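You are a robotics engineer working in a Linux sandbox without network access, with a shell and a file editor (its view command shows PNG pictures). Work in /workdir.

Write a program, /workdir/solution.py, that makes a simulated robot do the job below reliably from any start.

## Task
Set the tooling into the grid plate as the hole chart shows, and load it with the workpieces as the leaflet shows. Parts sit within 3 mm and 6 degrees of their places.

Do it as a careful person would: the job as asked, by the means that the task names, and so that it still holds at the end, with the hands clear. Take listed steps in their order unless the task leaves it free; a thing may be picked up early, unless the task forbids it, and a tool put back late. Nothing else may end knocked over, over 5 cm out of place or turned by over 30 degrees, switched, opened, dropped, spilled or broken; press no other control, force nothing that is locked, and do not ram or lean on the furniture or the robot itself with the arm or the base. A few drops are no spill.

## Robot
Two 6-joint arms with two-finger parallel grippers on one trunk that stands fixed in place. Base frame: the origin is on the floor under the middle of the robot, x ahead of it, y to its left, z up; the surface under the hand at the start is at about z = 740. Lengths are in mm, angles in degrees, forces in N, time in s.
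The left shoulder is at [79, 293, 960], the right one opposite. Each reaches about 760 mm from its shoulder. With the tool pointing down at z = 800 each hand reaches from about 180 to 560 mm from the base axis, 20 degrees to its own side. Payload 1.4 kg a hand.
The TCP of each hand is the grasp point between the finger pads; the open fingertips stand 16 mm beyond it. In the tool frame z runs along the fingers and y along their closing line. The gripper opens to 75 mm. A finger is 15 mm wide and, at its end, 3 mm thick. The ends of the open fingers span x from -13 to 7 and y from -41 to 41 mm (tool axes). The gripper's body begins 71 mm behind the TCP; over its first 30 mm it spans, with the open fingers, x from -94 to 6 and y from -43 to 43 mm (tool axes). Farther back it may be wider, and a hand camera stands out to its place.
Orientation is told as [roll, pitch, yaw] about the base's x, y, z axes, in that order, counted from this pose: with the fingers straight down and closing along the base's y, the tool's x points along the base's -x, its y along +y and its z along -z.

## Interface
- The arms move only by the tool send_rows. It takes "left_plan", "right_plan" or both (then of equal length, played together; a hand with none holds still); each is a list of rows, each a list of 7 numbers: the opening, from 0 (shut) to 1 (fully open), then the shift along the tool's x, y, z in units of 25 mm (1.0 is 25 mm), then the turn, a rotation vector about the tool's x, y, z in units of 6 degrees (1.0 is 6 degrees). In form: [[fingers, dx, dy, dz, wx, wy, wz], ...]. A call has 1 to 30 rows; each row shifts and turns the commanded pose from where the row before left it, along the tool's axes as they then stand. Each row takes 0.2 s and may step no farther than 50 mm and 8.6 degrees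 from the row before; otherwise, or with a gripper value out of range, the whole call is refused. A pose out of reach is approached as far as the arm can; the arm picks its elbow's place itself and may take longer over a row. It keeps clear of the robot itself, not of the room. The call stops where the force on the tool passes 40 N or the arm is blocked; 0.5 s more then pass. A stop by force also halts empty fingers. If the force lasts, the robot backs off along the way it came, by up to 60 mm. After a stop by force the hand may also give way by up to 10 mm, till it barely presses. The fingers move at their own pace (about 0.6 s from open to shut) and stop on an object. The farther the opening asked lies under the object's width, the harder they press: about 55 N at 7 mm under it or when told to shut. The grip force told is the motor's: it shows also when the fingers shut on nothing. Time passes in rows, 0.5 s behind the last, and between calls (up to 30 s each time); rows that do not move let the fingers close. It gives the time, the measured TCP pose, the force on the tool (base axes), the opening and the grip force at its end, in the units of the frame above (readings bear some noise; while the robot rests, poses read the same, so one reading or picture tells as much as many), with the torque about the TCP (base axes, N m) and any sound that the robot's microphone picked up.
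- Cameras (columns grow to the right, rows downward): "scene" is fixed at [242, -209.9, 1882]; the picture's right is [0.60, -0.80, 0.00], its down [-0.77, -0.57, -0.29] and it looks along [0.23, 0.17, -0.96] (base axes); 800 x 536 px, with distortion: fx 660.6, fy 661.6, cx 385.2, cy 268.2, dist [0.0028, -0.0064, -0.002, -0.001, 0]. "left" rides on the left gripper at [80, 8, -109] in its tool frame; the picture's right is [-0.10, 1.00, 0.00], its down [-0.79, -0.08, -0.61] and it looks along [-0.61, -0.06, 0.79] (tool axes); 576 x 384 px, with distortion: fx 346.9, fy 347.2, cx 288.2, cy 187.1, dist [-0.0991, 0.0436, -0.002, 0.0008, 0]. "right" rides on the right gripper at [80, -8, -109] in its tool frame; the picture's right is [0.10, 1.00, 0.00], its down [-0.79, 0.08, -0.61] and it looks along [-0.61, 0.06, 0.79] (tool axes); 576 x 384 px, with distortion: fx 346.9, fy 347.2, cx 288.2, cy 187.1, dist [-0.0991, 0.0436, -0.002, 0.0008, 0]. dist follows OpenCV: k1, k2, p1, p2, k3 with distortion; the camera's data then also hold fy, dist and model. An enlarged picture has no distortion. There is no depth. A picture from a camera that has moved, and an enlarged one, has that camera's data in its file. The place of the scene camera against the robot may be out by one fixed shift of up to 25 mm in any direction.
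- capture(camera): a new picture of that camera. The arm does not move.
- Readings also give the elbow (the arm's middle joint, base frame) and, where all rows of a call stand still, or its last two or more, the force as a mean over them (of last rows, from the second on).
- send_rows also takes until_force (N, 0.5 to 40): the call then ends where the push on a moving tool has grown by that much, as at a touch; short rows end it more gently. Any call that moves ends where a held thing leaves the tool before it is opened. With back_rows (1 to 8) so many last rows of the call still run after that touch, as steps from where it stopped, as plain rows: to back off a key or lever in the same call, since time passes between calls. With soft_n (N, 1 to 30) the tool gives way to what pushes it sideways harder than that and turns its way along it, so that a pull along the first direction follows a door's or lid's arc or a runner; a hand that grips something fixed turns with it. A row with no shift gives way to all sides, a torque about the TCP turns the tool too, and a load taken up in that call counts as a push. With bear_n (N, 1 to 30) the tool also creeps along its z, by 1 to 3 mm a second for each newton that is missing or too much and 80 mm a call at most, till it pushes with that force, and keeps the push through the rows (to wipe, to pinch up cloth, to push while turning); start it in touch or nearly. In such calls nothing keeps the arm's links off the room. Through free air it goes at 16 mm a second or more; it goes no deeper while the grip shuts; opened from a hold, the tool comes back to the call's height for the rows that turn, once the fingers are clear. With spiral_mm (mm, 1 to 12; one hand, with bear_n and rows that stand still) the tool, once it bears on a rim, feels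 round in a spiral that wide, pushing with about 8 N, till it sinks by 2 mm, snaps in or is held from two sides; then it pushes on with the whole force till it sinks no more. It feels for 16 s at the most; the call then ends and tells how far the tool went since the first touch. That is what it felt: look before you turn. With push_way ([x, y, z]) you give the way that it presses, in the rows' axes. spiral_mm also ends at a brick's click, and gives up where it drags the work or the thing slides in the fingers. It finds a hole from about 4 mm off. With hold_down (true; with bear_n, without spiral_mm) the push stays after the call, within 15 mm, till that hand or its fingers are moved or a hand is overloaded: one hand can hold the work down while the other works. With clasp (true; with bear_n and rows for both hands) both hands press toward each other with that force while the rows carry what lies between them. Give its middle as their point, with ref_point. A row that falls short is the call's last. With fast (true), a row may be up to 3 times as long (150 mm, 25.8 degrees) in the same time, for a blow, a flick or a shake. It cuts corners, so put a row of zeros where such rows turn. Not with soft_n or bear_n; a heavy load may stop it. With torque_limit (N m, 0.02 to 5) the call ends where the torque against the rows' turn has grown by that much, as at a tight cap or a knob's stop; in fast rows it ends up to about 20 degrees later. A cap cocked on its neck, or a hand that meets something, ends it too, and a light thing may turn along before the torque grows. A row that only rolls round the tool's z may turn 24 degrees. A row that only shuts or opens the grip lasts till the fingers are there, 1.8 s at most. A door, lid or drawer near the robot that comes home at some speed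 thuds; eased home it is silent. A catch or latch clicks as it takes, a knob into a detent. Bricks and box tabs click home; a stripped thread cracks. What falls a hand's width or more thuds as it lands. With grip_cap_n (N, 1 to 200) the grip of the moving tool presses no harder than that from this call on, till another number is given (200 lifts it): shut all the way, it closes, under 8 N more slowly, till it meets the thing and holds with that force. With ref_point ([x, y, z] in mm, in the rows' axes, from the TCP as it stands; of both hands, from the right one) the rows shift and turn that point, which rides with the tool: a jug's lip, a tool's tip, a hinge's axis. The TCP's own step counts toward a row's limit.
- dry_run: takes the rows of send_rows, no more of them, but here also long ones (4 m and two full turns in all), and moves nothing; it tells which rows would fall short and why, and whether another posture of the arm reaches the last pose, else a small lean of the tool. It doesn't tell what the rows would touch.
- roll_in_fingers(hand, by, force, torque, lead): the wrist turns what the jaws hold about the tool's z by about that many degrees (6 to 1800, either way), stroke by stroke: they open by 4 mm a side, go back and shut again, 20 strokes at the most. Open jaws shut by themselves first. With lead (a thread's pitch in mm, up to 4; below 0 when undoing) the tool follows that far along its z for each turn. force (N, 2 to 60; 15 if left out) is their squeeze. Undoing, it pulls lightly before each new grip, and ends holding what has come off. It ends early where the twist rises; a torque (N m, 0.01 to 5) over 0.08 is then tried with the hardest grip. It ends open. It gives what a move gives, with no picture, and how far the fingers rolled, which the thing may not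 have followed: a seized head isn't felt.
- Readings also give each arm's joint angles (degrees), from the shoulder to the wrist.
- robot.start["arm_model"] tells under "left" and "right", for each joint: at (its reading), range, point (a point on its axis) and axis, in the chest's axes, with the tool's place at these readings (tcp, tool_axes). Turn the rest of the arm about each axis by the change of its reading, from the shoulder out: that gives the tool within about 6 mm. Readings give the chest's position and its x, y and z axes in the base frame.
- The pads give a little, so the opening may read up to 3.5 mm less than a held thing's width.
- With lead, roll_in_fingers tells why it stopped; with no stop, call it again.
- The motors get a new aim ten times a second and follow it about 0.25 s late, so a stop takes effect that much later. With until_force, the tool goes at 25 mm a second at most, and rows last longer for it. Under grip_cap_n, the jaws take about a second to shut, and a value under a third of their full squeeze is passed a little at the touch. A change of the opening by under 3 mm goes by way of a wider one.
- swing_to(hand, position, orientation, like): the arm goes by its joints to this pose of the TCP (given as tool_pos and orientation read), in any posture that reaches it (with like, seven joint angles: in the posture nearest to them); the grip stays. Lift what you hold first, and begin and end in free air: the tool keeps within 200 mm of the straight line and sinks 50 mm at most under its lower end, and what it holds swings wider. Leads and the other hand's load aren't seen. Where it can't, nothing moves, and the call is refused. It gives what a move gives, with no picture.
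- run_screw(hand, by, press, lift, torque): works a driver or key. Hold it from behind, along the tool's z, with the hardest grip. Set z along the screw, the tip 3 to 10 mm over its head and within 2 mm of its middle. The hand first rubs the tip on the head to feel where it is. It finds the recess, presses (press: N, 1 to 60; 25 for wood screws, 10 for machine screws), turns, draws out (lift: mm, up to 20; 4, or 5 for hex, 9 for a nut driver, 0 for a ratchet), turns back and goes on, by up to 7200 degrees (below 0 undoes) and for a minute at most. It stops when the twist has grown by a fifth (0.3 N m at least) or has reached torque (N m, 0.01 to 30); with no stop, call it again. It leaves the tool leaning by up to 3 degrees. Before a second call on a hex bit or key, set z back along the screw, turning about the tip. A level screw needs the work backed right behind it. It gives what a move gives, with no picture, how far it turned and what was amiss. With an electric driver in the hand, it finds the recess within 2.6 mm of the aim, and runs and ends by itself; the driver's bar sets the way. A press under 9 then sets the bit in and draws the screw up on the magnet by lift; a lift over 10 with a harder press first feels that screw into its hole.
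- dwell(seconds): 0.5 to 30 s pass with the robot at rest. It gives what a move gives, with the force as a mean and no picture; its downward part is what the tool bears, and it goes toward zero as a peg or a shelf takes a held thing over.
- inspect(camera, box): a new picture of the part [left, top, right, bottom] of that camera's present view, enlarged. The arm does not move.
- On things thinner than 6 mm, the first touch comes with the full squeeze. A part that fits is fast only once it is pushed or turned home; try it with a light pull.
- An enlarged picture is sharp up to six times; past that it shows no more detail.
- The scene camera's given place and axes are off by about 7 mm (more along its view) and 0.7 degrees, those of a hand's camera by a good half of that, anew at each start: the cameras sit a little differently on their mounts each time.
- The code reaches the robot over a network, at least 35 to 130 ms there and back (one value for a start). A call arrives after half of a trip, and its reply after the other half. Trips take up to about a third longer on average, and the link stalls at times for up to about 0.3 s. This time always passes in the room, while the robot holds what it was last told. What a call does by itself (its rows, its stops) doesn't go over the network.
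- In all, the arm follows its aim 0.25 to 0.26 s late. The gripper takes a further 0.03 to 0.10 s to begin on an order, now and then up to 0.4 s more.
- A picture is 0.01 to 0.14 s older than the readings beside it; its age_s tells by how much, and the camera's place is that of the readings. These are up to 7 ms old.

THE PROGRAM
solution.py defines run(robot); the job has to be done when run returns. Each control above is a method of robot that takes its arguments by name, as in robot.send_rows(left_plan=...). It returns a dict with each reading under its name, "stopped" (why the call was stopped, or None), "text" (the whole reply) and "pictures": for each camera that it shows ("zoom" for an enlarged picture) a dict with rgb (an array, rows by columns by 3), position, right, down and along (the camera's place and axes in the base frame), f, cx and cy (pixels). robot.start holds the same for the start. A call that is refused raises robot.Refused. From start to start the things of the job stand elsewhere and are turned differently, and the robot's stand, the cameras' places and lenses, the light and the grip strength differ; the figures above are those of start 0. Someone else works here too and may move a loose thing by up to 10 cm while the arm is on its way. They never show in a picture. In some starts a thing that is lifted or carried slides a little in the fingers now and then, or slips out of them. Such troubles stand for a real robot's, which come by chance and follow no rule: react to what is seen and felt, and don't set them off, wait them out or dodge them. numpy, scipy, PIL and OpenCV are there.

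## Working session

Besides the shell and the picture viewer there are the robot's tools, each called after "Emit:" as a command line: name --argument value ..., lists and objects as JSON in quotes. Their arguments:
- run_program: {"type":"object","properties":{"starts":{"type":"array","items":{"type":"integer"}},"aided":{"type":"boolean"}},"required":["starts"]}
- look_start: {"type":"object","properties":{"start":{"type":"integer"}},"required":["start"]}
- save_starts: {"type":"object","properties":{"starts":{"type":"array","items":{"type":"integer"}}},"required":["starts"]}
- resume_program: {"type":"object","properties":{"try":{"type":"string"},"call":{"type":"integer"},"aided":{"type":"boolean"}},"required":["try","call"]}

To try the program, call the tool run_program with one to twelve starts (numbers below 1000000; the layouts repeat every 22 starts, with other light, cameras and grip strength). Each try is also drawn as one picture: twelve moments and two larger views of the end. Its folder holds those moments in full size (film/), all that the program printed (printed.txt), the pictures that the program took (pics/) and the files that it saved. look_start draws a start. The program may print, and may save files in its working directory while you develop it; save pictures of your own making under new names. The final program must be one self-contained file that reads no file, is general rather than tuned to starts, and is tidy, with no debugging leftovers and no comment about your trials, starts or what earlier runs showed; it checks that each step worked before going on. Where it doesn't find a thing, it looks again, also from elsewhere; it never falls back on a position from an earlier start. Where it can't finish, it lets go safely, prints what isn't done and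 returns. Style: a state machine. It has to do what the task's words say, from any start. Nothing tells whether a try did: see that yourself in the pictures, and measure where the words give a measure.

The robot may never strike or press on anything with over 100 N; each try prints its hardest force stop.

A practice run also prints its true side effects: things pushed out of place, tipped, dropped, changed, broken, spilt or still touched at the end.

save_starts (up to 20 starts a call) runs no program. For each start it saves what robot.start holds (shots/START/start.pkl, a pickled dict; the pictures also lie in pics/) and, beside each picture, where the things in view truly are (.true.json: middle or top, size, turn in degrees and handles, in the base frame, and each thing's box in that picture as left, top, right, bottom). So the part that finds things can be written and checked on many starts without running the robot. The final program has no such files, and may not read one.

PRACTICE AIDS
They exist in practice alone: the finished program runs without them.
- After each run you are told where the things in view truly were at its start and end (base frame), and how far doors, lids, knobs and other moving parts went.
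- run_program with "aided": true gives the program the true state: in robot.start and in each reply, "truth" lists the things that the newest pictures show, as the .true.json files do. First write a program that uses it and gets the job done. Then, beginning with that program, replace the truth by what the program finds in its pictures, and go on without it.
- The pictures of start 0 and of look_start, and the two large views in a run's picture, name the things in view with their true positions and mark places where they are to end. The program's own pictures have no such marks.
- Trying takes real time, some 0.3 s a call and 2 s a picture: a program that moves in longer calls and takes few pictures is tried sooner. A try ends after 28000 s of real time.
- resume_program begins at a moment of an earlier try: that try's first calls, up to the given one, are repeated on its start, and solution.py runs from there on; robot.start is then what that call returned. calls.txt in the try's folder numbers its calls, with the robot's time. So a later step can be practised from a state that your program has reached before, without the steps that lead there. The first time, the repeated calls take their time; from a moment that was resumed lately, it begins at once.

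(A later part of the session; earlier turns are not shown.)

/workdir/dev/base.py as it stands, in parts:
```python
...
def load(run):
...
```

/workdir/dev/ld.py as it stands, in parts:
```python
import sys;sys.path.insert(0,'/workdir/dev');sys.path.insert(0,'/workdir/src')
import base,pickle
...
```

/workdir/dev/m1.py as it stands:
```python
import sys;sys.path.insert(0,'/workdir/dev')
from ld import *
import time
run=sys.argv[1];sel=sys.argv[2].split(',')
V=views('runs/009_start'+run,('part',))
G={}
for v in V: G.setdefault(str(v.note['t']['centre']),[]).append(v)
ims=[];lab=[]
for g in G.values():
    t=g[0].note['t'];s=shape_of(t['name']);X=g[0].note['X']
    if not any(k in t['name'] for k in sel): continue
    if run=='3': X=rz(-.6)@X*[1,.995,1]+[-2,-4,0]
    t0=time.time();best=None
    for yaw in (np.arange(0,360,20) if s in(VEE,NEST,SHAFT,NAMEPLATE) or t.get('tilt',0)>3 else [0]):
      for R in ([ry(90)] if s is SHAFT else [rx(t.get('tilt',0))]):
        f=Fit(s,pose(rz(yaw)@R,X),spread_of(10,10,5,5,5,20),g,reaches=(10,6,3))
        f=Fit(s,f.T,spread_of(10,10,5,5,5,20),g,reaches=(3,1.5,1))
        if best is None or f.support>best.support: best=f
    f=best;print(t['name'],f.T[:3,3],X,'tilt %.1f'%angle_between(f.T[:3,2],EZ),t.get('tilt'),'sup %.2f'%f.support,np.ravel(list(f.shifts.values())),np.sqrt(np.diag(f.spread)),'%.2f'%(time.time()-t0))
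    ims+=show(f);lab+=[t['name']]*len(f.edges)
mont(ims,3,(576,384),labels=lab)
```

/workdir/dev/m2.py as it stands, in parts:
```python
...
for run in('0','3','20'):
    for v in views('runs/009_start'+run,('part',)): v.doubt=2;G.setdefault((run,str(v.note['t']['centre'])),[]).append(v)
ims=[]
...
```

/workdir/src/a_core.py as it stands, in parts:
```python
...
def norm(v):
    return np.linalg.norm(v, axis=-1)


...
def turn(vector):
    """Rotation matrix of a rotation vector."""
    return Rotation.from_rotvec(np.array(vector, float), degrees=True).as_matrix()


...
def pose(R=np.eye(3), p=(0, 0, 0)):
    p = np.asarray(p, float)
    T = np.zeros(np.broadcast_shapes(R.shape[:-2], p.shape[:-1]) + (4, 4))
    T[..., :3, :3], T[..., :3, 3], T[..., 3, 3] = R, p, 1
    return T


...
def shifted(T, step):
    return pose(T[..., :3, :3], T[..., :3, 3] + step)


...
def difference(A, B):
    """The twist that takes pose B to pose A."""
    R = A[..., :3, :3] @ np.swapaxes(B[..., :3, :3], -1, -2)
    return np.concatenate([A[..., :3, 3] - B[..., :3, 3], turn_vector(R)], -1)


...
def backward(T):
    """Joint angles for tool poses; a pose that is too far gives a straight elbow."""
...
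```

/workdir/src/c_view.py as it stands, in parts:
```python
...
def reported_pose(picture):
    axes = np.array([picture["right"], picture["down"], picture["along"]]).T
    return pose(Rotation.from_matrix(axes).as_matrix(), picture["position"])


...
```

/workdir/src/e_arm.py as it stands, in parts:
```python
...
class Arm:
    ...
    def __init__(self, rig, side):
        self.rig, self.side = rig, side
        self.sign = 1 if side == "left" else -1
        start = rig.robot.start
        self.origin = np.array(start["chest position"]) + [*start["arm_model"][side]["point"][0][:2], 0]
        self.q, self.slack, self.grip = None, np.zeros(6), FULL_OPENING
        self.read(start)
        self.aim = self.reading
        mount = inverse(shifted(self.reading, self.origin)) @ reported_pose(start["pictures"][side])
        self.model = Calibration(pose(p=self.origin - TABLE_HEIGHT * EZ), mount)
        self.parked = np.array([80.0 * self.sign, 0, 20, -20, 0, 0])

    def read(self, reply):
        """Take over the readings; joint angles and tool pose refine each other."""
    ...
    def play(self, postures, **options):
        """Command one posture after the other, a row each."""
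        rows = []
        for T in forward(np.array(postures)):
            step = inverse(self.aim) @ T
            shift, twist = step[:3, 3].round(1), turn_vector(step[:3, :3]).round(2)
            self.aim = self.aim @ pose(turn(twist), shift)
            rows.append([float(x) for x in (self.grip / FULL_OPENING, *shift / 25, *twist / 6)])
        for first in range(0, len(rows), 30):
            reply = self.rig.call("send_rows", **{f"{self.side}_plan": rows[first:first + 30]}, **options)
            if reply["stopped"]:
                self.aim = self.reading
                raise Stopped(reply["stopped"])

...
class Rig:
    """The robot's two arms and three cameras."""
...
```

```bash
cd /workdir && cat > /tmp/v7.py <<'E'
import sys;sys.path.insert(0,'/workdir/dev')
from ld import *
from e_arm import *
import types
for run in('20','3','0'):
  L=base.load('runs/009_start'+run)
  rb=types.SimpleNamespace(start=L[0][3]);rig=Rig(rb);aim={s:a.reading for s,a in rig.arms.items()}
  for i,e in enumerate(L):
    if e[1]=='send_rows':
        for s,a in rig.arms.items():
            a.read(e[3])
            for r in e[2].get(s+'_plan',[]): aim[s]=aim[s]@pose(turn(np.array(r[4:])*6),np.array(r[1:4])*25)
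        last=e
    if e[1]=='inspect' and e[2]['camera']!='scene':
        a=rig.arms[e[2]['camera']]
        d=difference(reported_pose(e[3]['pictures']['zoom']),shifted(a.reading,a.origin)@a.model.mount)
        c=a.q-backward(aim[a.side])
        if norm(d[:3])>.5 or abs(c).max()>2.5 or a.q[2]<-56: print(run,e[0],a.side,a.q.round(),'moved',d,'lag',c,last[3]['text'][:80].replace('\n','|'))
E
python /tmp/v7.py | cut -c1-230
```

```text
20 7 left [-47.  39. -31.  -6.  31. 100.] moved [ 0.6   0.38  0.18  0.12 -0.09 -0.  ] lag [-0.01 -0.47 -0.44  0.34 -0.28 -0.07] time_s: 15.9|left_tool_pos: [393.8, 15.0, 947.7]|left_orientation: [-3.2, -30.5,
20 9 left [  25.   -5.   21.  -33.  -32. -103.] moved [-0.59 -0.14 -0.01  0.07  0.13 -0.09] lag [ 0.08 -0.78  0.28  0.29  0.21 -0.05] time_s: 22.4|left_tool_pos: [379.6, 394.9, 987.9]|left_orientation: [26.3, -25.4
20 11 left [-41. -31.  41. -43.  16.  73.] moved [ 0.28  0.03  0.51  0.09 -0.06  0.01] lag [ 0.19 -0.55 -0.42  0.41 -0.43 -0.23] time_s: 28.1|left_tool_pos: [259.6, 135.0, 989.9]|left_orientation: [-29.1, -22.
20 13 left [  -7.   61.  -51.   -7.  -13. -101.] moved [-1.44  0.33  0.14  0.03  0.12  0.05] lag [-0.17 -0.81  1.   -0.68  0.12  0.17] time_s: 34.6|left_tool_pos: [556.9, 245.4, 860.9]|left_orientation: [0.0, -12.9,
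20 15 left [-10. -32.  44. -42.   5. -41.] moved [-0.42 -0.78 -0.39  0.04  0.15 -0.14] lag [ 0.78 -0.51 -0.23  0.51 -0.82 -0.79] time_s: 39.0|left_tool_pos: [285.6, 304.3, 970.0]|left_orientation: [24.0, -18.7
20 19 left [-10.  12.  36. -86.  -7.  39.] moved [ 0.2  -0.36  0.37  0.11  0.08  0.07] lag [ 0.37 -0.78 -0.22  0.31 -0.39 -0.14] time_s: 50.1|left_tool_pos: [442.9, 183.2, 864.5]|left_orientation: [-29.6, -24.
20 24 left [ -23.   35.   -4.  -43.   16. -104.] moved [-0.82  0.42 -0.22  0.05  0.16  0.  ] lag [ 0.13 -0.74  0.13  0.28 -0.38  0.11] time_s: 62.3|left_tool_pos: [528.8, 193.6, 890.3]|left_orientation: [9.5, 18.0, 
20 26 left [ -6.  15.  31. -78. -20. -71.] moved [-0.69 -0.51 -0.3   0.01  0.1  -0.06] lag [ 0.09 -0.33 -0.68  0.7   0.08 -0.27] time_s: 66.4|left_tool_pos: [474.8, 239.8, 862.9]|left_orientation: [26.4, -26.4
20 28 left [ 18.  35. -20. -10. -36. -54.] moved [-0.64 -0.52  0.48 -0.04 -0.01 -0.01] lag [-0.01 -1.07  0.28 -0.05  0.25 -0.49] time_s: 70.3|left_tool_pos: [439.2, 355.2, 943.5]|left_orientation: [-27.0, -24.
20 30 left [-32.  24.  17. -61.  30. 104.] moved [ 0.48  0.6   0.53  0.14  0.   -0.01] lag [-0.02 -1.22  0.42  0.06 -0.27 -0.08] time_s: 76.2|left_tool_pos: [459.5, 105.2, 865.1]|left_orientation: [-28.8, -22.
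20 32 left [-54.   8.  10. -15.  28.  46.] moved [-0.49 -0.02 -0.4   0.04 -0.05 -0.03] lag [ 0.32 -0.27  0.3  -0.5   0.09 -0.06] time_s: 80.7|left_tool_pos: [256.1, 114.3, 968.0]|left_orientation: [22.8, -17.7
20 40 right [ 18.  54. -60. -11.  22.  90.] moved [-0.56  1.07 -0.25  0.23  0.08  0.  ] lag [ 0.23 -2.31  0.38 -0.09 -0.53 -0.13] time_s: 101.3|left_tool_pos: [99.7, 524.2, 960.7]|left_orientation: [0.5, -0.3, 
20 42 right [ 23.  22.  -5. -40.  21.  66.] moved [-0.71  0.77 -0.46  0.09  0.19  0.03] lag [ 0.01 -0.46  1.47  0.17  0.23  0.16] time_s: 104.6|left_tool_pos: [99.7, 524.1, 960.6]|left_orientation: [0.5, -0.3, 
20 44 right [ 55.  29. -31. -21.  -8. -78.] moved [-0.34 -0.71 -0.17  0.    0.04 -0.03] lag [-0.05 -0.84  0.02  0.01  0.08  0.26] time_s: 110.4|left_tool_pos: [99.6, 524.0, 960.4]|left_orientation: [0.5, -0.3, 
20 46 right [ 40.  51. -25. -58.   6. -47.] moved [-0.32  0.13  0.41 -0.01 -0.04 -0.13] lag [ 0.39 -1.04 -0.19  0.61 -0.62 -0.33] time_s: 114.3|left_tool_pos: [99.7, 523.9, 960.3]|left_orientation: [0.5, -0.2, 
20 48 right [ 37.  58. -41. -45.  18.  61.] moved [-0.77  0.74  0.7   0.2   0.05 -0.03] lag [ 0.28 -1.12  0.08  0.32 -0.49 -0.29] time_s: 119.7|left_tool_pos: [99.7, 523.7, 959.9]|left_orientation: [0.5, -0.2, 
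20 52 right [ 62.  58. -58.  -5. -28. -27.] moved [-0.19  0.39  0.19  0.11 -0.05 -0.03] lag [ 0.13 -0.99  0.42  0.25  0.26  0.09] time_s: 127.9|left_tool_pos: [99.7, 523.6, 959.7]|left_orientation: [0.5, -0.1, 
20 54 right [ 44.  38. -12. -58.  -3.  30.] moved [-0.46  0.74  0.5   0.21 -0.02 -0.04] lag [ 0.05 -0.94 -0.44  0.86 -0.43  0.03] time_s: 131.8|left_tool_pos: [99.6, 523.5, 959.6]|left_orientation: [0.5, -0.1, 
20 56 right [ 62.  15.   2. -46. -18. -81.] moved [-0.14 -0.7   0.01  0.03  0.03 -0.07] lag [ 0.19 -0.66 -0.64  0.07 -0.19  0.12] time_s: 136.9|left_tool_pos: [99.6, 523.4, 959.5]|left_orientation: [0.5, -0.1, 
20 58 right [ 62.  27. -15. -23. -27. -17.] moved [-0.08  0.54  0.14  0.11 -0.03  0.01] lag [ 0.3  -0.8   0.05 -0.26 -0.29 -0.31] time_s: 141.1|left_tool_pos: [99.6, 523.3, 959.4]|left_orientation: [0.5, -0.1, 
20 62 right [ 32.  39. -43. -14.   1.  61.] moved [-0.63  0.98  0.39  0.2   0.    0.01] lag [ 0.01 -1.24  0.77  0.02  0.12 -0.18] time_s: 149.1|left_tool_pos: [99.4, 523.4, 959.1]|left_orientation: [0.4, 0.0, 8
20 66 left [-17.  12.  40. -61.  -8. -38.] moved [-0.95 -0.6   0.07  0.02  0.13  0.04] lag [ 0.21 -0.82 -0.48  0.57  0.14  0.12] time_s: 161.0|left_tool_pos: [325.4, 222.9, 816.3]|left_orientation: [-0.7, -11.
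20 69 left [ 23.  48.  -9. -74.  23.  33.] moved [ 0.5   0.51  0.26  0.13 -0.01  0.02] lag [-0.17 -0.83  0.61  0.32 -0.13 -0.08] time_s: 166.5|left_tool_pos: [545.8, 559.1, 812.0]|left_orientation: [-2.6, -40.
20 71 left [ 33.  62. -60. -19.  -0. -56.] moved [-0.31 -0.52 -0.24  0.02 -0.02  0.01] lag [ 0.04  0.83 -3.12  1.48  0.24  0.08] time_s: 171.5|left_tool_pos: [496.1, 628.7, 897.0]|left_orientation: [13.7, -9.3
20 74 left [-34.  53. -21. -68.  23.  35.] moved [ 0.24 -0.67  0.44  0.06  0.   -0.04] lag [-0.04 -0.52 -0.57  0.4  -0.18 -0.1 ] time_s: 178.0|left_tool_pos: [560.5, 12.4, 821.1]|left_orientation: [-4.6, -40.8
20 76 left [-20.  59. -47. -35.  -9. -56.] moved [-0.86 -0.27 -0.27 -0.03  0.1  -0.04] lag [-0.   -1.64  1.4  -0.74 -0.    0.09] time_s: 183.0|left_tool_pos: [603.9, 116.3, 875.5]|left_orientation: [16.0, -20.
20 79 left [-14.  40.   3. -77.  24.  36.] moved [ 0.35 -0.36  0.15  0.11 -0.11  0.  ] lag [-0.17 -1.19  0.31  0.1  -0.27 -0.05] time_s: 188.6|left_tool_pos: [568.8, 223.0, 823.6]|left_orientation: [-4.2, -40.
20 81 left [ -5.  69. -61. -25.   0. -52.] moved [-0.63 -0.04 -0.47 -0.05  0.09 -0.06] lag [-0.22 -0.81  0.14 -0.33  0.33  0.31] time_s: 193.6|left_tool_pos: [621.7, 290.3, 839.4]|left_orientation: [13.3, -10.
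20 84 left [-14.  -5.  64. -83.  33.  56.] moved [ 0.54  0.36  0.25  0.17 -0.07  0.01] lag [ 0.21 -0.81 -0.24  0.43 -0.45 -0.21] time_s: 198.7|left_tool_pos: [312.5, 298.4, 821.2]|left_orientation: [-3.6, -39.
20 86 left [ 19.  21.  26. -55.  -7. -40.] moved [-0.53 -0.58 -0.1   0.02 -0.01  0.02] lag [-0.13 -0.9   0.6  -0.39  0.12  0.14] time_s: 203.1|left_tool_pos: [368.5, 412.1, 824.8]|left_orientation: [-0.1, -11.
20 89 left [-14.  -6.  66. -86.  24.  44.] moved [ 0.56 -0.04  0.45  0.08 -0.01 -0.  ] lag [ 0.21 -0.05 -0.6   0.6  -0.4  -0.01] time_s: 207.3|left_tool_pos: [306.6, 281.1, 811.7]|left_orientation: [-2.9, -34.
20 91 left [  5.  15.  38. -62.  -7. -38.] moved [-0.52 -1.13 -0.04  0.07  0.04  0.05] lag [-0.19 -0.58  0.44 -0.43  0.24  0.28] time_s: 211.3|left_tool_pos: [342.2, 328.9, 810.0]|left_orientation: [-0.5, -11.
20 94 left [ 27.   7.  48. -63.  -7. -38.] moved [-0.56 -0.35 -0.31 -0.07  0.21 -0.01] lag [-0.13 -0.4   0.04 -0.03  0.09 -0.06] time_s: 214.0|left_tool_pos: [271.3, 416.0, 810.8]|left_orientation: [-0.2, -10.
20 97 left [ 19.   6.  55. -91.  29.  43.] moved [ 0.37  0.47  0.21  0.15 -0.   -0.06] lag [ 0.51 -0.58 -0.14  0.39 -0.63 -0.28] time_s: 218.4|left_tool_pos: [335.4, 453.8, 818.5]|left_orientation: [-3.0, -40.
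20 99 left [ 39.  31.  12. -52.  -6. -38.] moved [-0.12 -0.51  0.    0.01  0.02  0.02] lag [-0.05 -0.86  0.36 -0.3   0.27  0.06] time_s: 222.6|left_tool_pos: [351.9, 543.4, 815.7]|left_orientation: [0.6, -11.0
20 102 left [ 20.  27.  26. -86.  26.  37.] moved [0.53 0.47 0.39 0.13 0.01 0.  ] lag [ 0.04 -0.63  0.02  0.   -0.16 -0.04] time_s: 227.1|left_tool_pos: [454.0, 493.2, 820.9]|left_orientation: [-3.3, -41.
20 104 left [ 33.  61. -41. -29.  -7. -38.] moved [ 0.04 -0.83  0.2   0.06 -0.04 -0.  ] lag [ 0.03 -0.06 -0.7   0.    0.22  0.18] time_s: 231.7|left_tool_pos: [479.0, 582.3, 815.8]|left_orientation: [0.4, -11.1
20 107 left [-49.  10.  46. -85.  23.  42.] moved [ 0.38 -0.33  0.35  0.08  0.02  0.08] lag [ 0.11 -1.99 -0.14  0.47 -0.29 -0.08] time_s: 237.7|left_tool_pos: [309.8, 69.1, 826.3]|left_orientation: [-5.3, -35.9
20 109 left [-32.  29.  10. -49.  -9. -39.] moved [-0.8  -0.06 -0.13 -0.03  0.08 -0.04] lag [-0.17 -2.1   0.41 -0.23 -0.24  0.39] time_s: 242.2|left_tool_pos: [388.9, 100.1, 835.8]|left_orientation: [-0.3, -13.
20 114 left [ 11.  39.  -3. -46.  -8. -38.] moved [-0.21 -0.98  0.13  0.02 -0.02 -0.06] lag [ 0.01 -1.22 -0.02  0.14 -0.68  0.33] time_s: 252.0|left_tool_pos: [475.0, 383.7, 820.7]|left_orientation: [-0.6, -12.
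20 119 left [-35.  55. -37. -29.  -8. -39.] moved [-1.04 -0.29 -0.08 -0.01  0.13 -0.  ] lag [-0.18 -2.44  0.97 -0.4   0.01  0.04] time_s: 261.4|left_tool_pos: [471.4, 21.3, 844.5]|left_orientation: [0.0, -13.0,
20 126 right [ 15.  46. -14. -36.  -6. -49.] moved [-0.32 -0.43  0.09  0.01 -0.02 -0.05] lag [-0.05 -0.86 -0.57  0.65  0.3   0.27] time_s: 278.6|left_tool_pos: [102.0, 526.7, 951.2]|left_orientation: [-1.2, 0.9,
20 131 right [  4.  50. -23. -31.  -6. -51.] moved [-0.69 -0.6   0.16 -0.04  0.02  0.01] lag [ 0.   -0.44 -0.28  0.34  0.43  0.2 ] time_s: 287.4|left_tool_pos: [101.5, 526.6, 951.3]|left_orientation: [-1.2, 0.9,
20 136 right [ 19.  55. -28. -39.   2. -63.] moved [-0.72  0.2   0.11 -0.07  0.01 -0.03] lag [-0.17 -1.08  0.51  0.09  0.39  0.33] time_s: 297.1|left_tool_pos: [101.3, 526.4, 951.3]|left_orientation: [-1.2, 0.9,
20 141 right [  3.  35.   4. -42.  -6. -51.] moved [-0.97 -0.48  0.17  0.01 -0.   -0.06] lag [-0.29 -0.93  0.21  0.16  0.54  0.43] time_s: 305.6|left_tool_pos: [101.2, 526.2, 951.3]|left_orientation: [-1.2, 0.9,
3 8 left [-43.  60. -54. -39.   1.   8.] moved [ 0.34  0.08  0.55  0.02 -0.02  0.03] lag [-0.21 -0.9   0.81 -0.6   0.04  0.08] time_s: 15.9|left_tool_pos: [491.7, -106.5, 898.5]|left_orientation: [-3.6, -32.
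3 12 left [-18.  46. -48. -22. -28. -84.] moved [-0.78  0.53  0.08 -0.11 -0.05  0.04] lag [-0.09 -1.16  0.35 -0.19  0.27  0.17] time_s: 23.5|left_tool_pos: [565.0, 91.5, 989.9]|left_orientation: [23.7, -27.6,
3 14 left [-20.  36. -30. -25. -30.  -4.] moved [-0.38 -0.38  0.69 -0.01 -0.04  0.05] lag [ 0.16 -0.72 -0.08  0.21  0.23 -0.03] time_s: 28.1|left_tool_pos: [458.4, 65.4, 985.3]|left_orientation: [-29.0, -21.3
3 18 left [-59.  22.  -7. -47.  16.  74.] moved [ 0.65 -0.21  0.37  0.14  0.02 -0.  ] lag [-0.09 -0.63 -0.42  0.35  0.19 -0.2 ] time_s: 35.5|left_tool_pos: [318.2, -115.5, 987.1]|left_orientation: [-28.8, -21
3 20 left [-29.  19.  -5. -48. -12. -56.] moved [-0.44 -0.01  0.25  0.02 -0.05 -0.04] lag [-0.24 -1.09  0.04  0.29  0.29  0.41] time_s: 40.6|left_tool_pos: [475.5, 70.8, 987.4]|left_orientation: [23.9, -27.0,
3 22 left [-46.  34. -37. -23.  -1.  57.] moved [ 0.7   0.14  0.61  0.04  0.02 -0.03] lag [ 0.14 -1.02  0.75 -0.18 -0.17 -0.2 ] time_s: 45.5|left_tool_pos: [370.6, -82.3, 1028.3]|left_orientation: [-22.8, -12
3 24 left [-36.  48. -60.  -9.   4. -53.] moved [-0.26  0.36 -0.27 -0.05 -0.09 -0.05] lag [-0.25  1.17 -3.49  2.03 -0.12  0.19] time_s: 50.6|left_tool_pos: [496.7, 44.1, 1014.8]|left_orientation: [19.3, -9.3,
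3 28 left [-39.  45. -23. -57.  -7.  41.] moved [ 0.34 -0.27  0.53  0.04 -0.03  0.06] lag [-0.21 -1.37  0.23  0.14  0.22 -0.31] time_s: 58.9|left_tool_pos: [466.7, -96.6, 899.2]|left_orientation: [-29.1, -21.
3 30 left [-39.  68. -60. -42. -12. -56.] moved [-0.34  0.3  -0.12 -0.    0.    0.  ] lag [-0.26  0.01 -1.89  1.08  0.29  0.15] time_s: 64.2|left_tool_pos: [553.8, -94.9, 864.6]|left_orientation: [24.3, -27.1
3 32 left [-51.  47. -62.  -5.  16. -11.] moved [-0.13  0.12 -0.13  0.01  0.   -0.06] lag [ 0.08 -0.88 -0.22  0.42 -0.01 -0.28] time_s: 68.3|left_tool_pos: [398.3, -36.9, 1033.0]|left_orientation: [19.6, -17.
3 41 right [ -9. -17.  34. -50.  15.  69.] moved [ 0.67  0.93  1.01 -0.02  0.02  0.06] lag [-0.02 -0.24  0.51  0.06 -0.02 -0.13] time_s: 90.8|left_tool_pos: [100.9, 525.0, 954.5]|left_orientation: [0.5, -0.1, 
3 43 right [  28.   33.  -32.  -16.  -15. -112.] moved [-1.45  0.85 -0.29 -0.1  -0.06  0.  ] lag [-0.08 -1.37  1.01 -0.42  0.35  0.14] time_s: 97.1|left_tool_pos: [100.9, 524.7, 954.4]|left_orientation: [0.5, -0.1, 
3 47 right [ 16.  42. -17. -43.  -7. 112.] moved [0.09 2.14 0.28 0.01 0.12 0.07] lag [-0.24 -1.03  0.74 -0.53  0.36 -0.2 ] time_s: 107.7|left_tool_pos: [100.7, 524.2, 954.6]|left_orientation: [0.5, -0.1,
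3 49 right [-21.  25. -17. -15.  29.  82.] moved [1.04 0.88 0.36 0.04 0.02 0.09] lag [ 0.08 -0.76  1.03 -1.05 -0.17  0.26] time_s: 111.8|left_tool_pos: [100.7, 524.1, 954.6]|left_orientation: [0.5, 0.0, 
3 51 right [  1.  69. -62.  -8.  21.  90.] moved [0.59 1.38 0.32 0.03 0.06 0.01] lag [-0.23 -3.32  5.45 -2.5   0.3  -0.01] time_s: 115.5|left_tool_pos: [100.7, 524.0, 954.6]|left_orientation: [0.5, 0.0, 
3 54 right [ 26.  33.   9. -66. -21. -93.] moved [-1.03  0.19 -0.52 -0.04 -0.05  0.04] lag [-0.04 -0.63 -0.11  0.22  0.34 -0.09] time_s: 123.3|left_tool_pos: [100.5, 523.7, 954.4]|left_orientation: [0.4, 0.0, 
3 58 right [ 26.  37.   0. -55. -26.   0.] moved [ 0.34  0.17  0.7  -0.02 -0.01  0.1 ] lag [-0.12 -0.97  0.83 -0.08  0.53 -0.24] time_s: 130.6|left_tool_pos: [100.4, 523.5, 954.4]|left_orientation: [0.4, 0.0, 
3 60 right [ 21.  -7.  36. -65. -14.  27.] moved [ 0.55  0.63  0.67  0.01 -0.03  0.07] lag [-0.12 -0.11 -0.24  0.26  0.01 -0.07] time_s: 133.7|left_tool_pos: [100.3, 523.4, 954.3]|left_orientation: [0.4, 0.0, 
3 62 right [ 49.  26. -13.  -8. -30. -47.] moved [ 0.2   0.08  0.66  0.03 -0.01  0.03] lag [-0.16 -0.7   0.43 -0.22  0.53  0.24] time_s: 137.6|left_tool_pos: [100.3, 523.3, 954.3]|left_orientation: [0.4, 0.0, 
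3 64 right [  5.  61. -51. -14.  19. -72.] moved [-1.06 -0.11 -0.29 -0.04 -0.05  0.02] lag [ 0.19 -0.9   0.42 -0.31 -0.23  0.25] time_s: 141.9|left_tool_pos: [100.2, 523.2, 954.3]|left_orientation: [0.4, 0.0, 
3 68 left [-26.  15.  43. -86.  29.  47.] moved [0.59 0.25 0.53 0.02 0.05 0.01] lag [ 0.16 -0.34 -0.21 -0.04 -0.22 -0.3 ] time_s: 153.0|left_tool_pos: [400.3, 191.6, 819.7]|left_orientation: [-4.0, -39.
3 70 left [ -5.  44. -12. -39.  -6. -36.] moved [-0.53  0.11 -0.01 -0.02 -0.04 -0.01] lag [-0.24 -0.87  0.35 -0.22  0.37  0.29] time_s: 157.2|left_tool_pos: [495.7, 269.2, 827.9]|left_orientation: [-1.0, -9.3
3 73 left [-34.  -8.  63. -87.  30.  50.] moved [ 0.66  0.35  0.43  0.05  0.06 -0.  ] lag [ 0.2  -6.4  -0.53  0.73 -0.15 -0.12] time_s: 161.1|left_tool_pos: [317.4, 192.4, 840.3]|left_orientation: [-10.5, -41
3 75 left [-11.  19.  25. -56.  -9. -35.] moved [-0.45  0.12  0.13  0.06 -0.07  0.02] lag [ 0.26 -6.15  0.66 -0.59 -2.06  0.38] time_s: 165.2|left_tool_pos: [395.0, 236.2, 839.0]|left_orientation: [0.0, -15.0
3 78 left [-11.  23.  24. -84.  23.  41.] moved [ 0.95  0.32  0.25  0.09  0.03 -0.  ] lag [ 0.55 -6.36  0.31  0.31 -2.38  0.86] time_s: 169.6|left_tool_pos: [507.8, 252.7, 852.4]|left_orientation: [-11.7, -40
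3 80 left [  3.  54. -40. -25. -10. -36.] moved [-0.2   0.02  0.02  0.06  0.02 -0.01] lag [ 0.62 -5.78  0.72 -0.59 -3.4   0.44] time_s: 173.9|left_tool_pos: [559.1, 325.0, 874.0]|left_orientation: [-1.0, -15.
3 83 left [-46.   2.  53. -87.  23.  42.] moved [ 0.42 -0.08  0.47  0.09 -0.02  0.02] lag [ 0.18 -6.29 -0.46  0.46  0.7  -1.02] time_s: 177.9|left_tool_pos: [309.8, 98.1, 839.0]|left_orientation: [-7.9, -38.3
< truncated 3 characters >5 left [-30.  16.  22. -51.  -7. -37.] moved [-0.74  0.14  0.32  0.01 -0.06  0.02] lag [-0.2  -6.85  0.71 -0.39 -0.02  0.33] time_s: 182.0|left_tool_pos: [357.2, 131.8, 864.1]|left_orientation: [2.0, -14.3
3 88 left [-45.  13.  40. -89.  27.  42.] moved [ 0.24  0.16  0.22  0.07 -0.03 -0.01] lag [ 0.06 -6.49  0.09 -0.23  0.73 -0.72] time_s: 186.3|left_tool_pos: [370.3, 59.7, 851.3]|left_orientation: [-9.8, -43.3
3 90 left [-28.  36.  -9. -39.  -7. -36.] moved [-0.06  0.09  0.19  0.01  0.   -0.06] lag [ 0.22 -6.76  0.88 -0.51 -0.48  0.04] time_s: 190.5|left_tool_pos: [449.4, 96.8, 874.4]|left_orientation: [1.7, -14.6,
3 93 left [-41.   4.  51. -91.  28.  44.] moved [ 0.37 -0.09  0.14  0.07 -0.02  0.02] lag [ 0.06 -6.06 -0.05 -0.39  0.56 -0.65] time_s: 195.0|left_tool_pos: [347.2, 115.7, 843.7]|left_orientation: [-9.9, -42.
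3 95 left [-21.  25.   8. -46.  -8. -37.] moved [-0.58  0.34  0.06  0.03 -0.06  0.07] lag [ 0.24 -6.6   0.36 -0.43 -1.06 -0.04] time_s: 199.2|left_tool_pos: [423.6, 160.3, 869.3]|left_orientation: [1.4, -15.0
3 98 left [-11.  32.   7. -76.  22.  40.] moved [ 0.65  0.54  0.48  0.03  0.05 -0.01] lag [ 0.19 -6.36 -0.05  1.37 -2.12  1.15] time_s: 204.1|left_tool_pos: [560.4, 236.3, 860.1]|left_orientation: [-11.1, -40
3 100 left [ -4.  67. -62. -25.  -2. -47.] moved [-0.73  0.01 -1.07 -0.    0.07  0.04] lag [ 0.3  -7.03  2.23 -1.09 -2.71  0.94] time_s: 209.1|left_tool_pos: [628.3, 291.3, 861.1]|left_orientation: [13.9, -14.
3 104 right [-13.  38.   8. -81.  22.  32.] moved [0.47 0.01 0.49 0.06 0.01 0.07] lag [ 0.06 -0.94  0.7  -0.15 -0.21 -0.43] time_s: 220.7|left_tool_pos: [101.5, 524.5, 943.1]|left_orientation: [-5.7, 2.2,
3 106 right [ -7.  56. -31. -43.  -1. -52.] moved [-1.    0.28 -0.04 -0.05 -0.07  0.09] lag [-0.33 -1.21  0.35 -0.19  0.37  0.19] time_s: 225.6|left_tool_pos: [101.4, 524.3, 943.1]|left_orientation: [-5.7, 2.2,
3 109 right [-28.  40.   6. -80.  22.  33.] moved [ 0.11 -0.24  0.67  0.04  0.01  0.12] lag [ 0.25 -0.87  0.12  0.22 -0.29 -0.21] time_s: 230.2|left_tool_pos: [101.3, 524.1, 943.0]|left_orientation: [-5.7, 2.2,
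3 111 right [-23.  59. -35. -42.  -1. -52.] moved [-1.72  0.19 -0.16 -0.08 -0.01  0.08] lag [-0.39 -0.24 -0.33 -0.39  0.12  0.14] time_s: 235.1|left_tool_pos: [101.2, 524.0, 943.0]|left_orientation: [-5.7, 2.3,
3 114 right [ 12.  11.  50. -92.  27.  41.] moved [1.08 1.   0.52 0.05 0.01 0.1 ] lag [-0.21 -0.5   0.25 -0.25  0.03 -0.22] time_s: 240.8|left_tool_pos: [101.2, 523.8, 943.1]|left_orientation: [-5.7, 2.3,
3 119 right [-20.  48.  -9. -74.  21.  32.] moved [ 0.48  0.08  0.6   0.05 -0.02  0.08] lag [ 0.3  -1.48  0.98  0.   -0.45 -0.23] time_s: 249.9|left_tool_pos: [101.0, 523.5, 943.1]|left_orientation: [-5.7, 2.3,
3 121 right [-14.  73. -66. -24.  -1. -53.] moved [-1.92  0.91 -1.26 -0.01  0.22  0.18] lag [-0.42 -0.1  -0.35 -0.    0.34  0.22] time_s: 255.2|left_tool_pos: [101.0, 523.4, 943.1]|left_orientation: [-5.6, 2.3,
3 126 right [-22.  64. -55. -34. -10. -57.] moved [-1.38  0.58 -0.24 -0.04 -0.05  0.1 ] lag [-0.32 -1.15  1.22 -1.07  0.37  0.24] time_s: 264.7|left_tool_pos: [100.7, 523.2, 943.2]|left_orientation: [-5.6, 2.3,
3 129 right [ 20.  22.  34. -90.  26.  37.] moved [0.92 0.83 0.68 0.03 0.04 0.04] lag [-0.12 -1.26  0.31  0.15 -0.13 -0.38] time_s: 270.6|left_tool_pos: [100.7, 523.1, 943.2]|left_orientation: [-5.6, 2.3,
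3 136 right [-10.  24.  21. -55.  -8. -40.] moved [-1.23  0.29  0.16 -0.08 -0.03  0.04] lag [-0.43 -0.59  0.16 -0.53  0.58  0.49] time_s: 283.4|left_tool_pos: [100.6, 522.9, 943.3]|left_orientation: [-5.6, 2.3,
3 141 right [-29.  43. -10. -43.  -9. -39.] moved [-1.07  0.07  0.5  -0.01 -0.03  0.09] lag [-0.42 -0.65  0.42 -0.71  0.31  0.46] time_s: 291.7|left_tool_pos: [100.5, 522.8, 943.3]|left_orientation: [-5.6, 2.3,
3 144 right [ -3.  11.  52. -93.  27.  41.] moved [0.88 0.22 0.54 0.09 0.03 0.13] lag [-0.18 -0.6   0.06  0.27 -0.12 -0.28] time_s: 297.0|left_tool_pos: [100.5, 522.7, 943.4]|left_orientation: [-5.6, 2.3,
3 146 right [ 17.  28.  14. -52.  -8. -40.] moved [-0.6  -0.17  0.08  0.   -0.02  0.08] lag [-0.13 -0.64  0.34 -0.33  0.44  0.1 ] time_s: 301.2|left_tool_pos: [100.5, 522.7, 943.4]|left_orientation: [-5.6, 2.3,
0 6 left [-42.  53. -49. -27.   0.   7.] moved [ 0.04 -0.51  0.19 -0.    0.03  0.07] lag [ 0.21 -1.69  1.52 -0.54 -0.24 -0.45] time_s: 15.3|left_tool_pos: [454.9, -58.2, 921.2]|left_orientation: [-2.4, -22.7
0 10 left [ -12.   47.  -48.  -13.  -33. -103.] moved [-1.14 -0.74  0.02 -0.04 -0.06  0.04] lag [-0.    0.32 -1.5   0.82  0.39  0.14] time_s: 23.7|left_tool_pos: [561.5, 140.6, 978.7]|left_orientation: [23.4, -27.0
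0 12 left [-67.  17.  -2. -41.  24.  91.] moved [ 0.82  0.43  0.12  0.02  0.03 -0.07] lag [-0.11 -0.75  0.03  0.07  0.04 -0.1 ] time_s: 30.3|left_tool_pos: [262.4, -111.7, 987.6]|left_orientation: [-28.3, -20
0 14 left [-38.  44. -15. -63. -13. -57.] moved [-0.72 -0.61 -0.08 -0.05  0.01 -0.04] lag [-0.22 -0.68 -0.48  0.35  0.36  0.31] time_s: 36.1|left_tool_pos: [504.5, -44.1, 863.0]|left_orientation: [24.3, -26.7
0 16 left [-18.  25. -11. -22. -29. -13.] moved [-0.19 -0.56  0.03  0.07  0.04 -0.01] lag [-0.22 -1.23  0.34 -0.27  0.31 -0.21] time_s: 40.5|left_tool_pos: [392.8, 114.4, 970.0]|left_orientation: [-26.9, -14.
0 20 left [-38.  66. -58. -29.  -6. -79.] moved [-0.64 -0.3  -0.46 -0.   -0.01 -0.02] lag [-0.18 -2.02  2.13 -0.95  0.27  0.18] time_s: 50.7|left_tool_pos: [542.2, -45.6, 864.4]|left_orientation: [20.2, -9.1,
0 22 left [-62.  35. -20. -33.  30.  18.] moved [ 0.48 -0.22  0.2   0.05  0.02  0.06] lag [-0.06 -1.01  0.33 -0.13 -0.12 -0.09] time_s: 55.3|left_tool_pos: [334.0, -69.7, 941.8]|left_orientation: [23.6, -26.5
0 24 left [-25.   5.  14. -51. -14. -60.] moved [-0.4  -0.4  -0.17 -0.02 -0.02 -0.01] lag [ 0.31 -0.56 -0.13  0.5   0.03 -0.17] time_s: 59.1|left_tool_pos: [425.5, 123.9, 982.2]|left_orientation: [23.5, -26.4
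0 26 left [-40.  21. -16. -24.   9. -40.] moved [-0.54 -0.2  -0.    0.01  0.01  0.05] lag [-0.09 -0.44 -0.39  0.33 -0.1  -0.1 ] time_s: 62.0|left_tool_pos: [408.3, 77.7, 1013.5]|left_orientation: [19.4, -8.9,
0 30 left [-21.  54. -49.  -9. -30. -21.] moved [-0.29 -0.59  0.11  0.04  0.02 -0.06] lag [-0.36 -0.18 -1.08  0.71  0.33  0.45] time_s: 69.9|left_tool_pos: [460.5, 70.4, 925.6]|left_orientation: [-27.1, -13.5
0 32 left [-17.  28. -15. -36. -19. -86.] moved [-0.64 -0.47 -0.32 -0.02 -0.06 -0.01] lag [-0.15 -0.45 -0.26  0.41 -0.16  0.51] time_s: 74.3|left_tool_pos: [526.3, 148.6, 967.5]|left_orientation: [22.9, -18.9
0 37 right [  41.   48.  -34.  -14.  -31. -100.] moved [-1.02 -0.39  0.37 -0.   -0.07  0.01] lag [-0.07 -0.9   0.33 -0.33  0.36  0.3 ] time_s: 89.7|left_tool_pos: [101.6, 526.4, 954.9]|left_orientation: [-0.5, -0.2,
0 39 right [  1.  60. -54.  -5.  21.  91.] moved [-0.12  1.34  0.41 -0.02  0.09  0.05] lag [ 0.15 -0.61 -0.67  0.33 -0.41 -0.17] time_s: 96.5|left_tool_pos: [101.4, 526.1, 954.8]|left_orientation: [-0.4, -0.1,
0 41 right [-20.   5.  12. -32.  31. 102.] moved [-0.09  1.01  0.86  0.01  0.1  -0.  ] lag [ 0.32 -0.75 -0.42  0.53 -0.57 -0.43] time_s: 100.1|left_tool_pos: [101.3, 525.9, 954.7]|left_orientation: [-0.4, -0.1
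0 43 right [  56.  -11.   28.  -40.  -28. -103.] moved [-0.86 -0.63  0.21 -0.04  0.01 -0.02] lag [ 0.01 -0.4  -0.09  0.57  0.3   0.16] time_s: 106.3|left_tool_pos: [101.1, 525.7, 954.6]|left_orientation: [-0.4, -0.1
0 46 right [ 27.  35.  -3. -49. -16. 104.] moved [-0.9   1.48  0.13 -0.02  0.09  0.01] lag [-0.04 -0.96  0.88 -0.38 -0.2  -0.14] time_s: 114.1|left_tool_pos: [101.0, 525.5, 954.6]|left_orientation: [-0.4, -0.1
0 48 right [ 12.  57. -48. -13.  11. -27.] moved [-0.69 -0.48 -0.12  0.06 -0.08 -0.03] lag [ 0.07 -0.91 -0.04 -0.04 -0.42  0.32] time_s: 120.3|left_tool_pos: [100.8, 525.5, 954.7]|left_orientation: [-0.4, -0.1
0 50 right [ 22.  15.  34. -85.  -6. -62.] moved [-0.51 -0.59  0.18 -0.   -0.01  0.  ] lag [-0.1  -0.57 -0.6   0.98  0.35  0.35] time_s: 123.7|left_tool_pos: [100.8, 525.4, 954.7]|left_orientation: [-0.4, -0.1
0 52 right [  12.   38.   -7.  -44.   17. -110.] moved [-1.98 -0.26 -0.24 -0.01 -0.08 -0.04] lag [ 0.29 -0.48  0.3  -0.3  -0.55  0.36] time_s: 127.9|left_tool_pos: [100.7, 525.3, 954.7]|left_orientation: [-0.4, 0.0,
0 54 right [ 18.  15.  33. -85.   7.  45.] moved [0.05 0.71 0.29 0.01 0.05 0.1 ] lag [-0.04 -0.8   0.08  0.33  0.29 -0.33] time_s: 134.7|left_tool_pos: [100.7, 525.2, 954.7]|left_orientation: [-0.4, 0.0,
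0 58 right [ 43.  26.   5. -45. -34. -33.] moved [-0.39  0.19  0.68  0.07 -0.01  0.05] lag [ 0.13 -0.47  0.03  0.69  0.35  0.07] time_s: 142.4|left_tool_pos: [100.6, 525.1, 954.7]|left_orientation: [-0.4, 0.0,
0 60 right [ 30.  62. -52.  -8. -22.  49.] moved [-0.06  1.12 -0.   -0.01  0.09 -0.05] lag [ 0.42 -0.91  0.69 -0.7  -0.46 -0.38] time_s: 146.8|left_tool_pos: [100.6, 525.0, 954.7]|left_orientation: [-0.4, 0.0,
0 62 right [  4. -31.  42. -47.   8.  49.] moved [ 0.14  1.38 -0.06 -0.04  0.32  0.11] lag [ 0.03 -0.73 -0.21  0.71 -0.45  0.17] time_s: 150.7|left_tool_pos: [100.5, 525.0, 954.7]|left_orientation: [-0.4, 0.0,
0 66 left [-13.   7.  54. -90.  28.  45.] moved [ 0.64  0.93  0.34 -0.    0.05  0.02] lag [ 0.17 -0.7  -0.22  0.1  -0.2  -0.33] time_s: 160.0|left_tool_pos: [373.5, 278.8, 815.7]|left_orientation: [-4.4, -39.
0 71 left [-31.  53. -21. -65.  23.  37.] moved [0.49 0.12 0.53 0.03 0.1  0.03] lag [ 0.09 -1.07  0.29  0.36 -0.26 -0.17] time_s: 168.5|left_tool_pos: [567.5, 39.7, 821.5]|left_orientation: [-4.8, -39.1
0 73 left [-17.  62. -55. -29.  -8. -54.] moved [-0.52 -0.55  0.01  0.03 -0.03 -0.01] lag [ 0.14 -1.12  0.31  0.13  0.29  0.11] time_s: 173.4|left_tool_pos: [609.5, 142.9, 877.3]|left_orientation: [14.0, -18.
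0 76 left [-43.  13.  42. -53.  -1. -31.] moved [-0.6  -0.08 -0.5   0.01  0.01 -0.01] lag [-0.27 -0.94 -0.35  0.54 -0.35  0.02] time_s: 178.1|left_tool_pos: [242.1, 160.2, 813.9]|left_orientation: [-1.1, 0.2,
0 79 left [-39.  -2.  61. -88.  -2.   4.] moved [-0.04 -0.73  0.07  0.05 -0.02  0.05] lag [ 0.31 -0.47 -0.26  0.34 -0.15 -0.55] time_s: 181.3|left_tool_pos: [264.0, 124.3, 813.7]|left_orientation: [-3.5, -29.
0 81 left [-37.  16.  31. -53.  -7. -38.] moved [-0.6  -0.2  -0.13 -0.01 -0.   -0.08] lag [ 0.01 -1.1   0.6  -0.25  0.36  0.35] time_s: 184.2|left_tool_pos: [299.8, 124.8, 832.4]|left_orientation: [-1.4, -9.5
0 84 left [-20.  13.  45. -86.  28.  47.] moved [0.78 0.51 0.43 0.01 0.11 0.  ] lag [-0.18 -1.05 -0.47  0.87 -0.31 -0.23] time_s: 189.2|left_tool_pos: [400.7, 227.0, 820.0]|left_orientation: [-4.5, -39.
0 89 left [-15.   0.  49. -56.  -7. -39.] moved [-0.66 -0.54 -0.25  0.05 -0.06  0.01] lag [ 0.21 -0.82  0.09  0.02  0.16  0.35] time_s: 197.0|left_tool_pos: [271.6, 248.3, 831.3]|left_orientation: [-1.7, -9.4
0 92 left [-40.  36.  10. -79.  24.  38.] moved [0.56 0.31 0.38 0.02 0.1  0.03] lag [ 0.05 -0.55  0.15  0.19 -0.05 -0.2 ] time_s: 201.0|left_tool_pos: [456.8, 19.1, 815.4]|left_orientation: [-4.3, -39.0
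0 94 left [-33.  66. -50. -31.   1. -48.] moved [-0.6   0.02 -0.16 -0.03  0.    0.01] lag [-0.24 -2.08  2.12 -1.11  0.37  0.41] time_s: 205.8|left_tool_pos: [539.9, 33.5, 817.3]|left_orientation: [12.1, -9.2,
0 97 left [-55.  10.  44. -91.  26.  43.] moved [ 0.52  0.07  0.64  0.03  0.06 -0.  ] lag [-0.07 -6.47 -0.05  0.24 -0.05 -0.13] time_s: 210.0|left_tool_pos: [311.1, 22.8, 845.2]|left_orientation: [-10.7, -42.
0 99 left [-37.  32.  -2. -43.  -8. -37.] moved [-0.57 -0.26  0.03  0.03  0.03 -0.07] lag [ 0.18 -6.22  0.94 -0.53 -1.16  0.37] time_s: 214.3|left_tool_pos: [394.6, 48.1, 864.7]|left_orientation: [0.6, -14.6,
0 103 right [-33.  42.  -1. -73.  24.  27.] moved [-0.19 -0.07  0.64 -0.04  0.04 -0.01] lag [-0.16 -0.96  0.65 -0.14 -0.48 -0.21] time_s: 225.3|left_tool_pos: [102.2, 525.4, 936.8]|left_orientation: [-4.3, 3.6,
0 105 right [-20.  64. -52. -34.  -4. -64.] moved [-1.5  -0.02 -0.17 -0.08  0.01 -0.02] lag [-0.28 -2.6   3.81 -2.17  0.42  0.45] time_s: 230.2|left_tool_pos: [102.0, 525.2, 936.8]|left_orientation: [-4.3, 3.6,
0 108 right [-29.  23.  31. -87.  25.  28.] moved [-0.32 -0.47  0.52  0.03  0.02  0.04] lag [ 0.08 -0.85 -0.3   0.79 -0.42 -0.06] time_s: 235.1|left_tool_pos: [101.6, 524.9, 937.1]|left_orientation: [-4.3, 3.7,
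0 110 right [-16.  51. -21. -39.  -7. -47.] moved [-1.11 -0.41  0.2  -0.06 -0.07 -0.03] lag [-0.15 -1.28  0.88 -0.59  0.35  0.27] time_s: 239.4|left_tool_pos: [101.5, 524.7, 937.1]|left_orientation: [-4.3, 3.7,
0 113 right [-35.   2.  54. -80.  19.  33.] moved [ 0.18 -0.23  0.6   0.06  0.03  0.01] lag [ 0.26 -0.28 -0.22  0.09 -0.53 -0.35] time_s: 243.4|left_tool_pos: [101.5, 524.6, 937.1]|left_orientation: [-4.3, 3.7,
0 115 right [-18.  19.  30. -59.  -7. -49.] moved [-1.52 -0.17  0.08  0.01 -0.01  0.01] lag [-0.02 -0.73  0.59 -0.79  0.35  0.32] time_s: 247.3|left_tool_pos: [101.4, 524.5, 937.1]|left_orientation: [-4.3, 3.7,
0 118 right [ 15.  51. -17. -69.  23.  23.] moved [ 0.13  0.37  0.63  0.02  0.03 -0.02] lag [ 0.05 -1.21  0.34  0.26 -0.44 -0.3 ] time_s: 252.8|left_tool_pos: [101.3, 524.4, 937.1]|left_orientation: [-4.3, 3.7,
0 120 right [ 27.  64. -60. -25.  -3. -66.] moved [-0.6  -0.36  0.12  0.03 -0.04 -0.03] lag [-0.11  0.55 -2.17  0.87  0.41  0.17] time_s: 257.7|left_tool_pos: [101.3, 524.1, 937.2]|left_orientation: [-4.3, 3.7,
0 123 right [-40.  30.  20. -82.  25.  30.] moved [-0.47 -0.37  0.26 -0.   -0.05  0.  ] lag [ 0.19 -0.71 -0.03  0.38 -0.61 -0.16] time_s: 263.3|left_tool_pos: [101.3, 524.0, 937.2]|left_orientation: [-4.3, 3.7,
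0 125 right [-25.  70. -61. -18.  -7. -49.] moved [-1.42 -0.85  0.36  0.   -0.06 -0.01] lag [-0.2  -1.56  1.29 -0.66  0.45  0.41] time_s: 267.8|left_tool_pos: [101.2, 523.9, 937.2]|left_orientation: [-4.3, 3.8,
0 128 right [-32.  14.  44. -90.  26.  30.] moved [-0.23 -0.25  0.43  0.03  0.01 -0.02] lag [ 0.12 -0.55 -0.15  0.19 -0.56 -0.06] time_s: 272.9|left_tool_pos: [101.2, 523.8, 937.2]|left_orientation: [-4.3, 3.8,
0 130 right [-17.  39.  -0. -48.  -7. -48.] moved [-1.22 -0.63  0.07 -0.01 -0.05  0.03] lag [-0.16 -0.58  0.61 -0.49  0.31  0.12] time_s: 277.4|left_tool_pos: [101.1, 523.7, 937.2]|left_orientation: [-4.3, 3.8,
0 133 right [-17.  -2.  61. -85.  24.  35.] moved [-0.21  0.41  0.4   0.01 -0.06 -0.02] lag [ 0.3  -0.92  0.33  0.1  -0.85 -0.54] time_s: 282.0|left_tool_pos: [101.1, 523.6, 937.3]|left_orientation: [-4.3, 3.8,
0 135 right [  4.  17.  32. -58.  -7. -50.] moved [-1.06 -0.34  0.35 -0.02 -0.03  0.04] lag [-0.16 -0.66  0.57 -0.76  0.33  0.38] time_s: 285.9|left_tool_pos: [101.1, 523.6, 937.3]|left_orientation: [-4.3, 3.8,
0 138 right [ 13.   7.  52. -88.  30.  37.] moved [ 0.26  0.46  0.67 -0.    0.03  0.03] lag [ 0.04 -0.24 -0.04 -0.3  -0.59 -0.43] time_s: 290.7|left_tool_pos: [101.0, 523.8, 937.2]|left_orientation: [-4.3, 3.8,
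0 140 right [ 37.  32.   9. -50.  -6. -49.] moved [-0.42 -0.43 -0.    0.03 -0.03 -0.01] lag [-0.28 -0.71  0.33 -0.37  0.43  0.45] time_s: 294.9|left_tool_pos: [101.0, 523.7, 937.2]|left_orientation: [-4.2, 3.8,
```

```bash
cd /workdir
cat > /tmp/v8.py <<'E'
import sys;sys.path.insert(0,'/workdir/dev')
from ld import *
np.set_printoptions(precision=6)
L=base.load('runs/009_start3')
std=set([e for e in L if e[1]=='send_rows'][0][3].keys())
for run in('3','0','20'):
  L=base.load('runs/009_start'+run)
  for e in L:
    if e[1]=='send_rows':
        ex=[l for l in e[3]['text'].split('\n') if l.split(':')[0] not in std and l.strip()]
        if ex: print(run,e[0],str(ex)[:400])
L=base.load('runs/009_start3')
e=[e for e in L if e[0]==72 and e[1]=='send_rows'][0];print(e[3]['text'][-330:],len(e[2]['left_plan']))
p=[e for e in L if e[0]==73 and e[1]=='inspect'][0][3]['pictures']['zoom'];print(p['right'],p['position'])
E
python /tmp/v8.py | head -20
```

```text
3 2 ["right joints allow a turn about the tool's z of: [120.0, -120.0]"]
3 36 ["right joints allow a turn about the tool's z of: [120.0, -110.0]"]
3 38 ["right joints allow a turn about the tool's z of: [70.0, -170.0]"]
3 40 ["right joints allow a turn about the tool's z of: [200.0, -40.0]"]
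3 42 ["right joints allow a turn about the tool's z of: [0.0, -50.0]"]
3 44 ["right joints allow a turn about the tool's z of: [90.0, -140.0]"]
3 46 ["right joints allow a turn about the tool's z of: [230.0, 0.0]"]
3 48 ["right joints allow a turn about the tool's z of: [210.0, -30.0]"]
3 50 ["right joints allow a turn about the tool's z of: [0.0, -20.0]"]
3 52 ["right joints allow a turn about the tool's z of: [20.0, -220.0]"]
3 53 ["right joints allow a turn about the tool's z of: [20.0, -220.0]"]
3 55 ["right joints allow a turn about the tool's z of: [120.0, -120.0]"]
3 57 ["right joints allow a turn about the tool's z of: [120.0, -120.0]"]
3 59 ["right joints allow a turn about the tool's z of: [150.0, -90.0]"]
3 61 ["right joints allow a turn about the tool's z of: [70.0, -170.0]"]
3 63 ["right joints allow a turn about the tool's z of: [40.0, -20.0]"]
3 65 ["right joints allow a turn about the tool's z of: [120.0, -120.0]"]
3 72 ["left hand out of reach, approached as far as the arm can: row 16 (row 16: the arm would meet the robot's body; short by 28.0 mm and 6.0 degrees)"]
3 103 ["right joints allow a turn about the tool's z of: [150.0, -80.0]"]
3 105 ["right joints allow a turn about the tool's z of: [60.0, -170.0]"]
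```

```bash
cd /workdir && python /tmp/v8.py | grep -v "joints allow" | cut -c1-400; python - <<'E'
import sys;sys.path.insert(0,'/workdir/dev')
from ld import *
L=base.load('runs/009_start3')
e=[e for e in L if e[0]==72 and e[1]=='send_rows'][0];print(list(e[3].keys()),e[3]['stopped'])
E
```

```text
3 72 ["left hand out of reach, approached as far as the arm can: row 16 (row 16: the arm would meet the robot's body; short by 28.0 mm and 6.0 degrees)"]
0 96 ["left hand out of reach, approached as far as the arm can: row 17 (row 17: the arm would meet the robot's body; short by 6.0 mm and 1.0 degrees)"]
20 106 ["left hand out of reach, approached as far as the arm can: row 25 (row 25: the arm would meet the robot's body; short by 7.0 mm and 1.0 degrees)"]
20 121 ['left_mean force: [0.95, 1.47, 0.67]', 'right_mean force: [-0.11, -0.21, 0.16]']
orque: [0.1, -0.05, -0.01]
right_opening: 75.1
right_gripper_force: 0.1
right_joint angles: [-79.3, 0.3, 0.0, 110.3, 70.2, 89.6, 0.5]
right_elbow: [64.2, -321.1, 1224.0]
chest position: [-0.1, -0.1, 959.8]
chest axes: [[1.0, 0.0, 0.0], [0.0, 1.0, 0.0], [0.0, 0.0, 1.0]] 17
[-0.3053  0.9496 -0.0706] [189.8 154.2 866.7]
['stopped', 'text', 'time_s', 'left_tool_pos', 'left_orientation', 'left_ft_force', 'left_torque', 'left_opening', 'left_gripper_force', 'left_joint angles', 'left_elbow', 'left hand out of reach, approached as far as the arm can', 'right_tool_pos', 'right_orientation', 'right_ft_force', 'right_torque', 'right_opening', 'right_gripper_force', 'right_joint angles', 'right_elbow', "left joints allow a turn about the tool's z of", 'chest position', 'chest axes', 'truth', 'pictures'] None
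```

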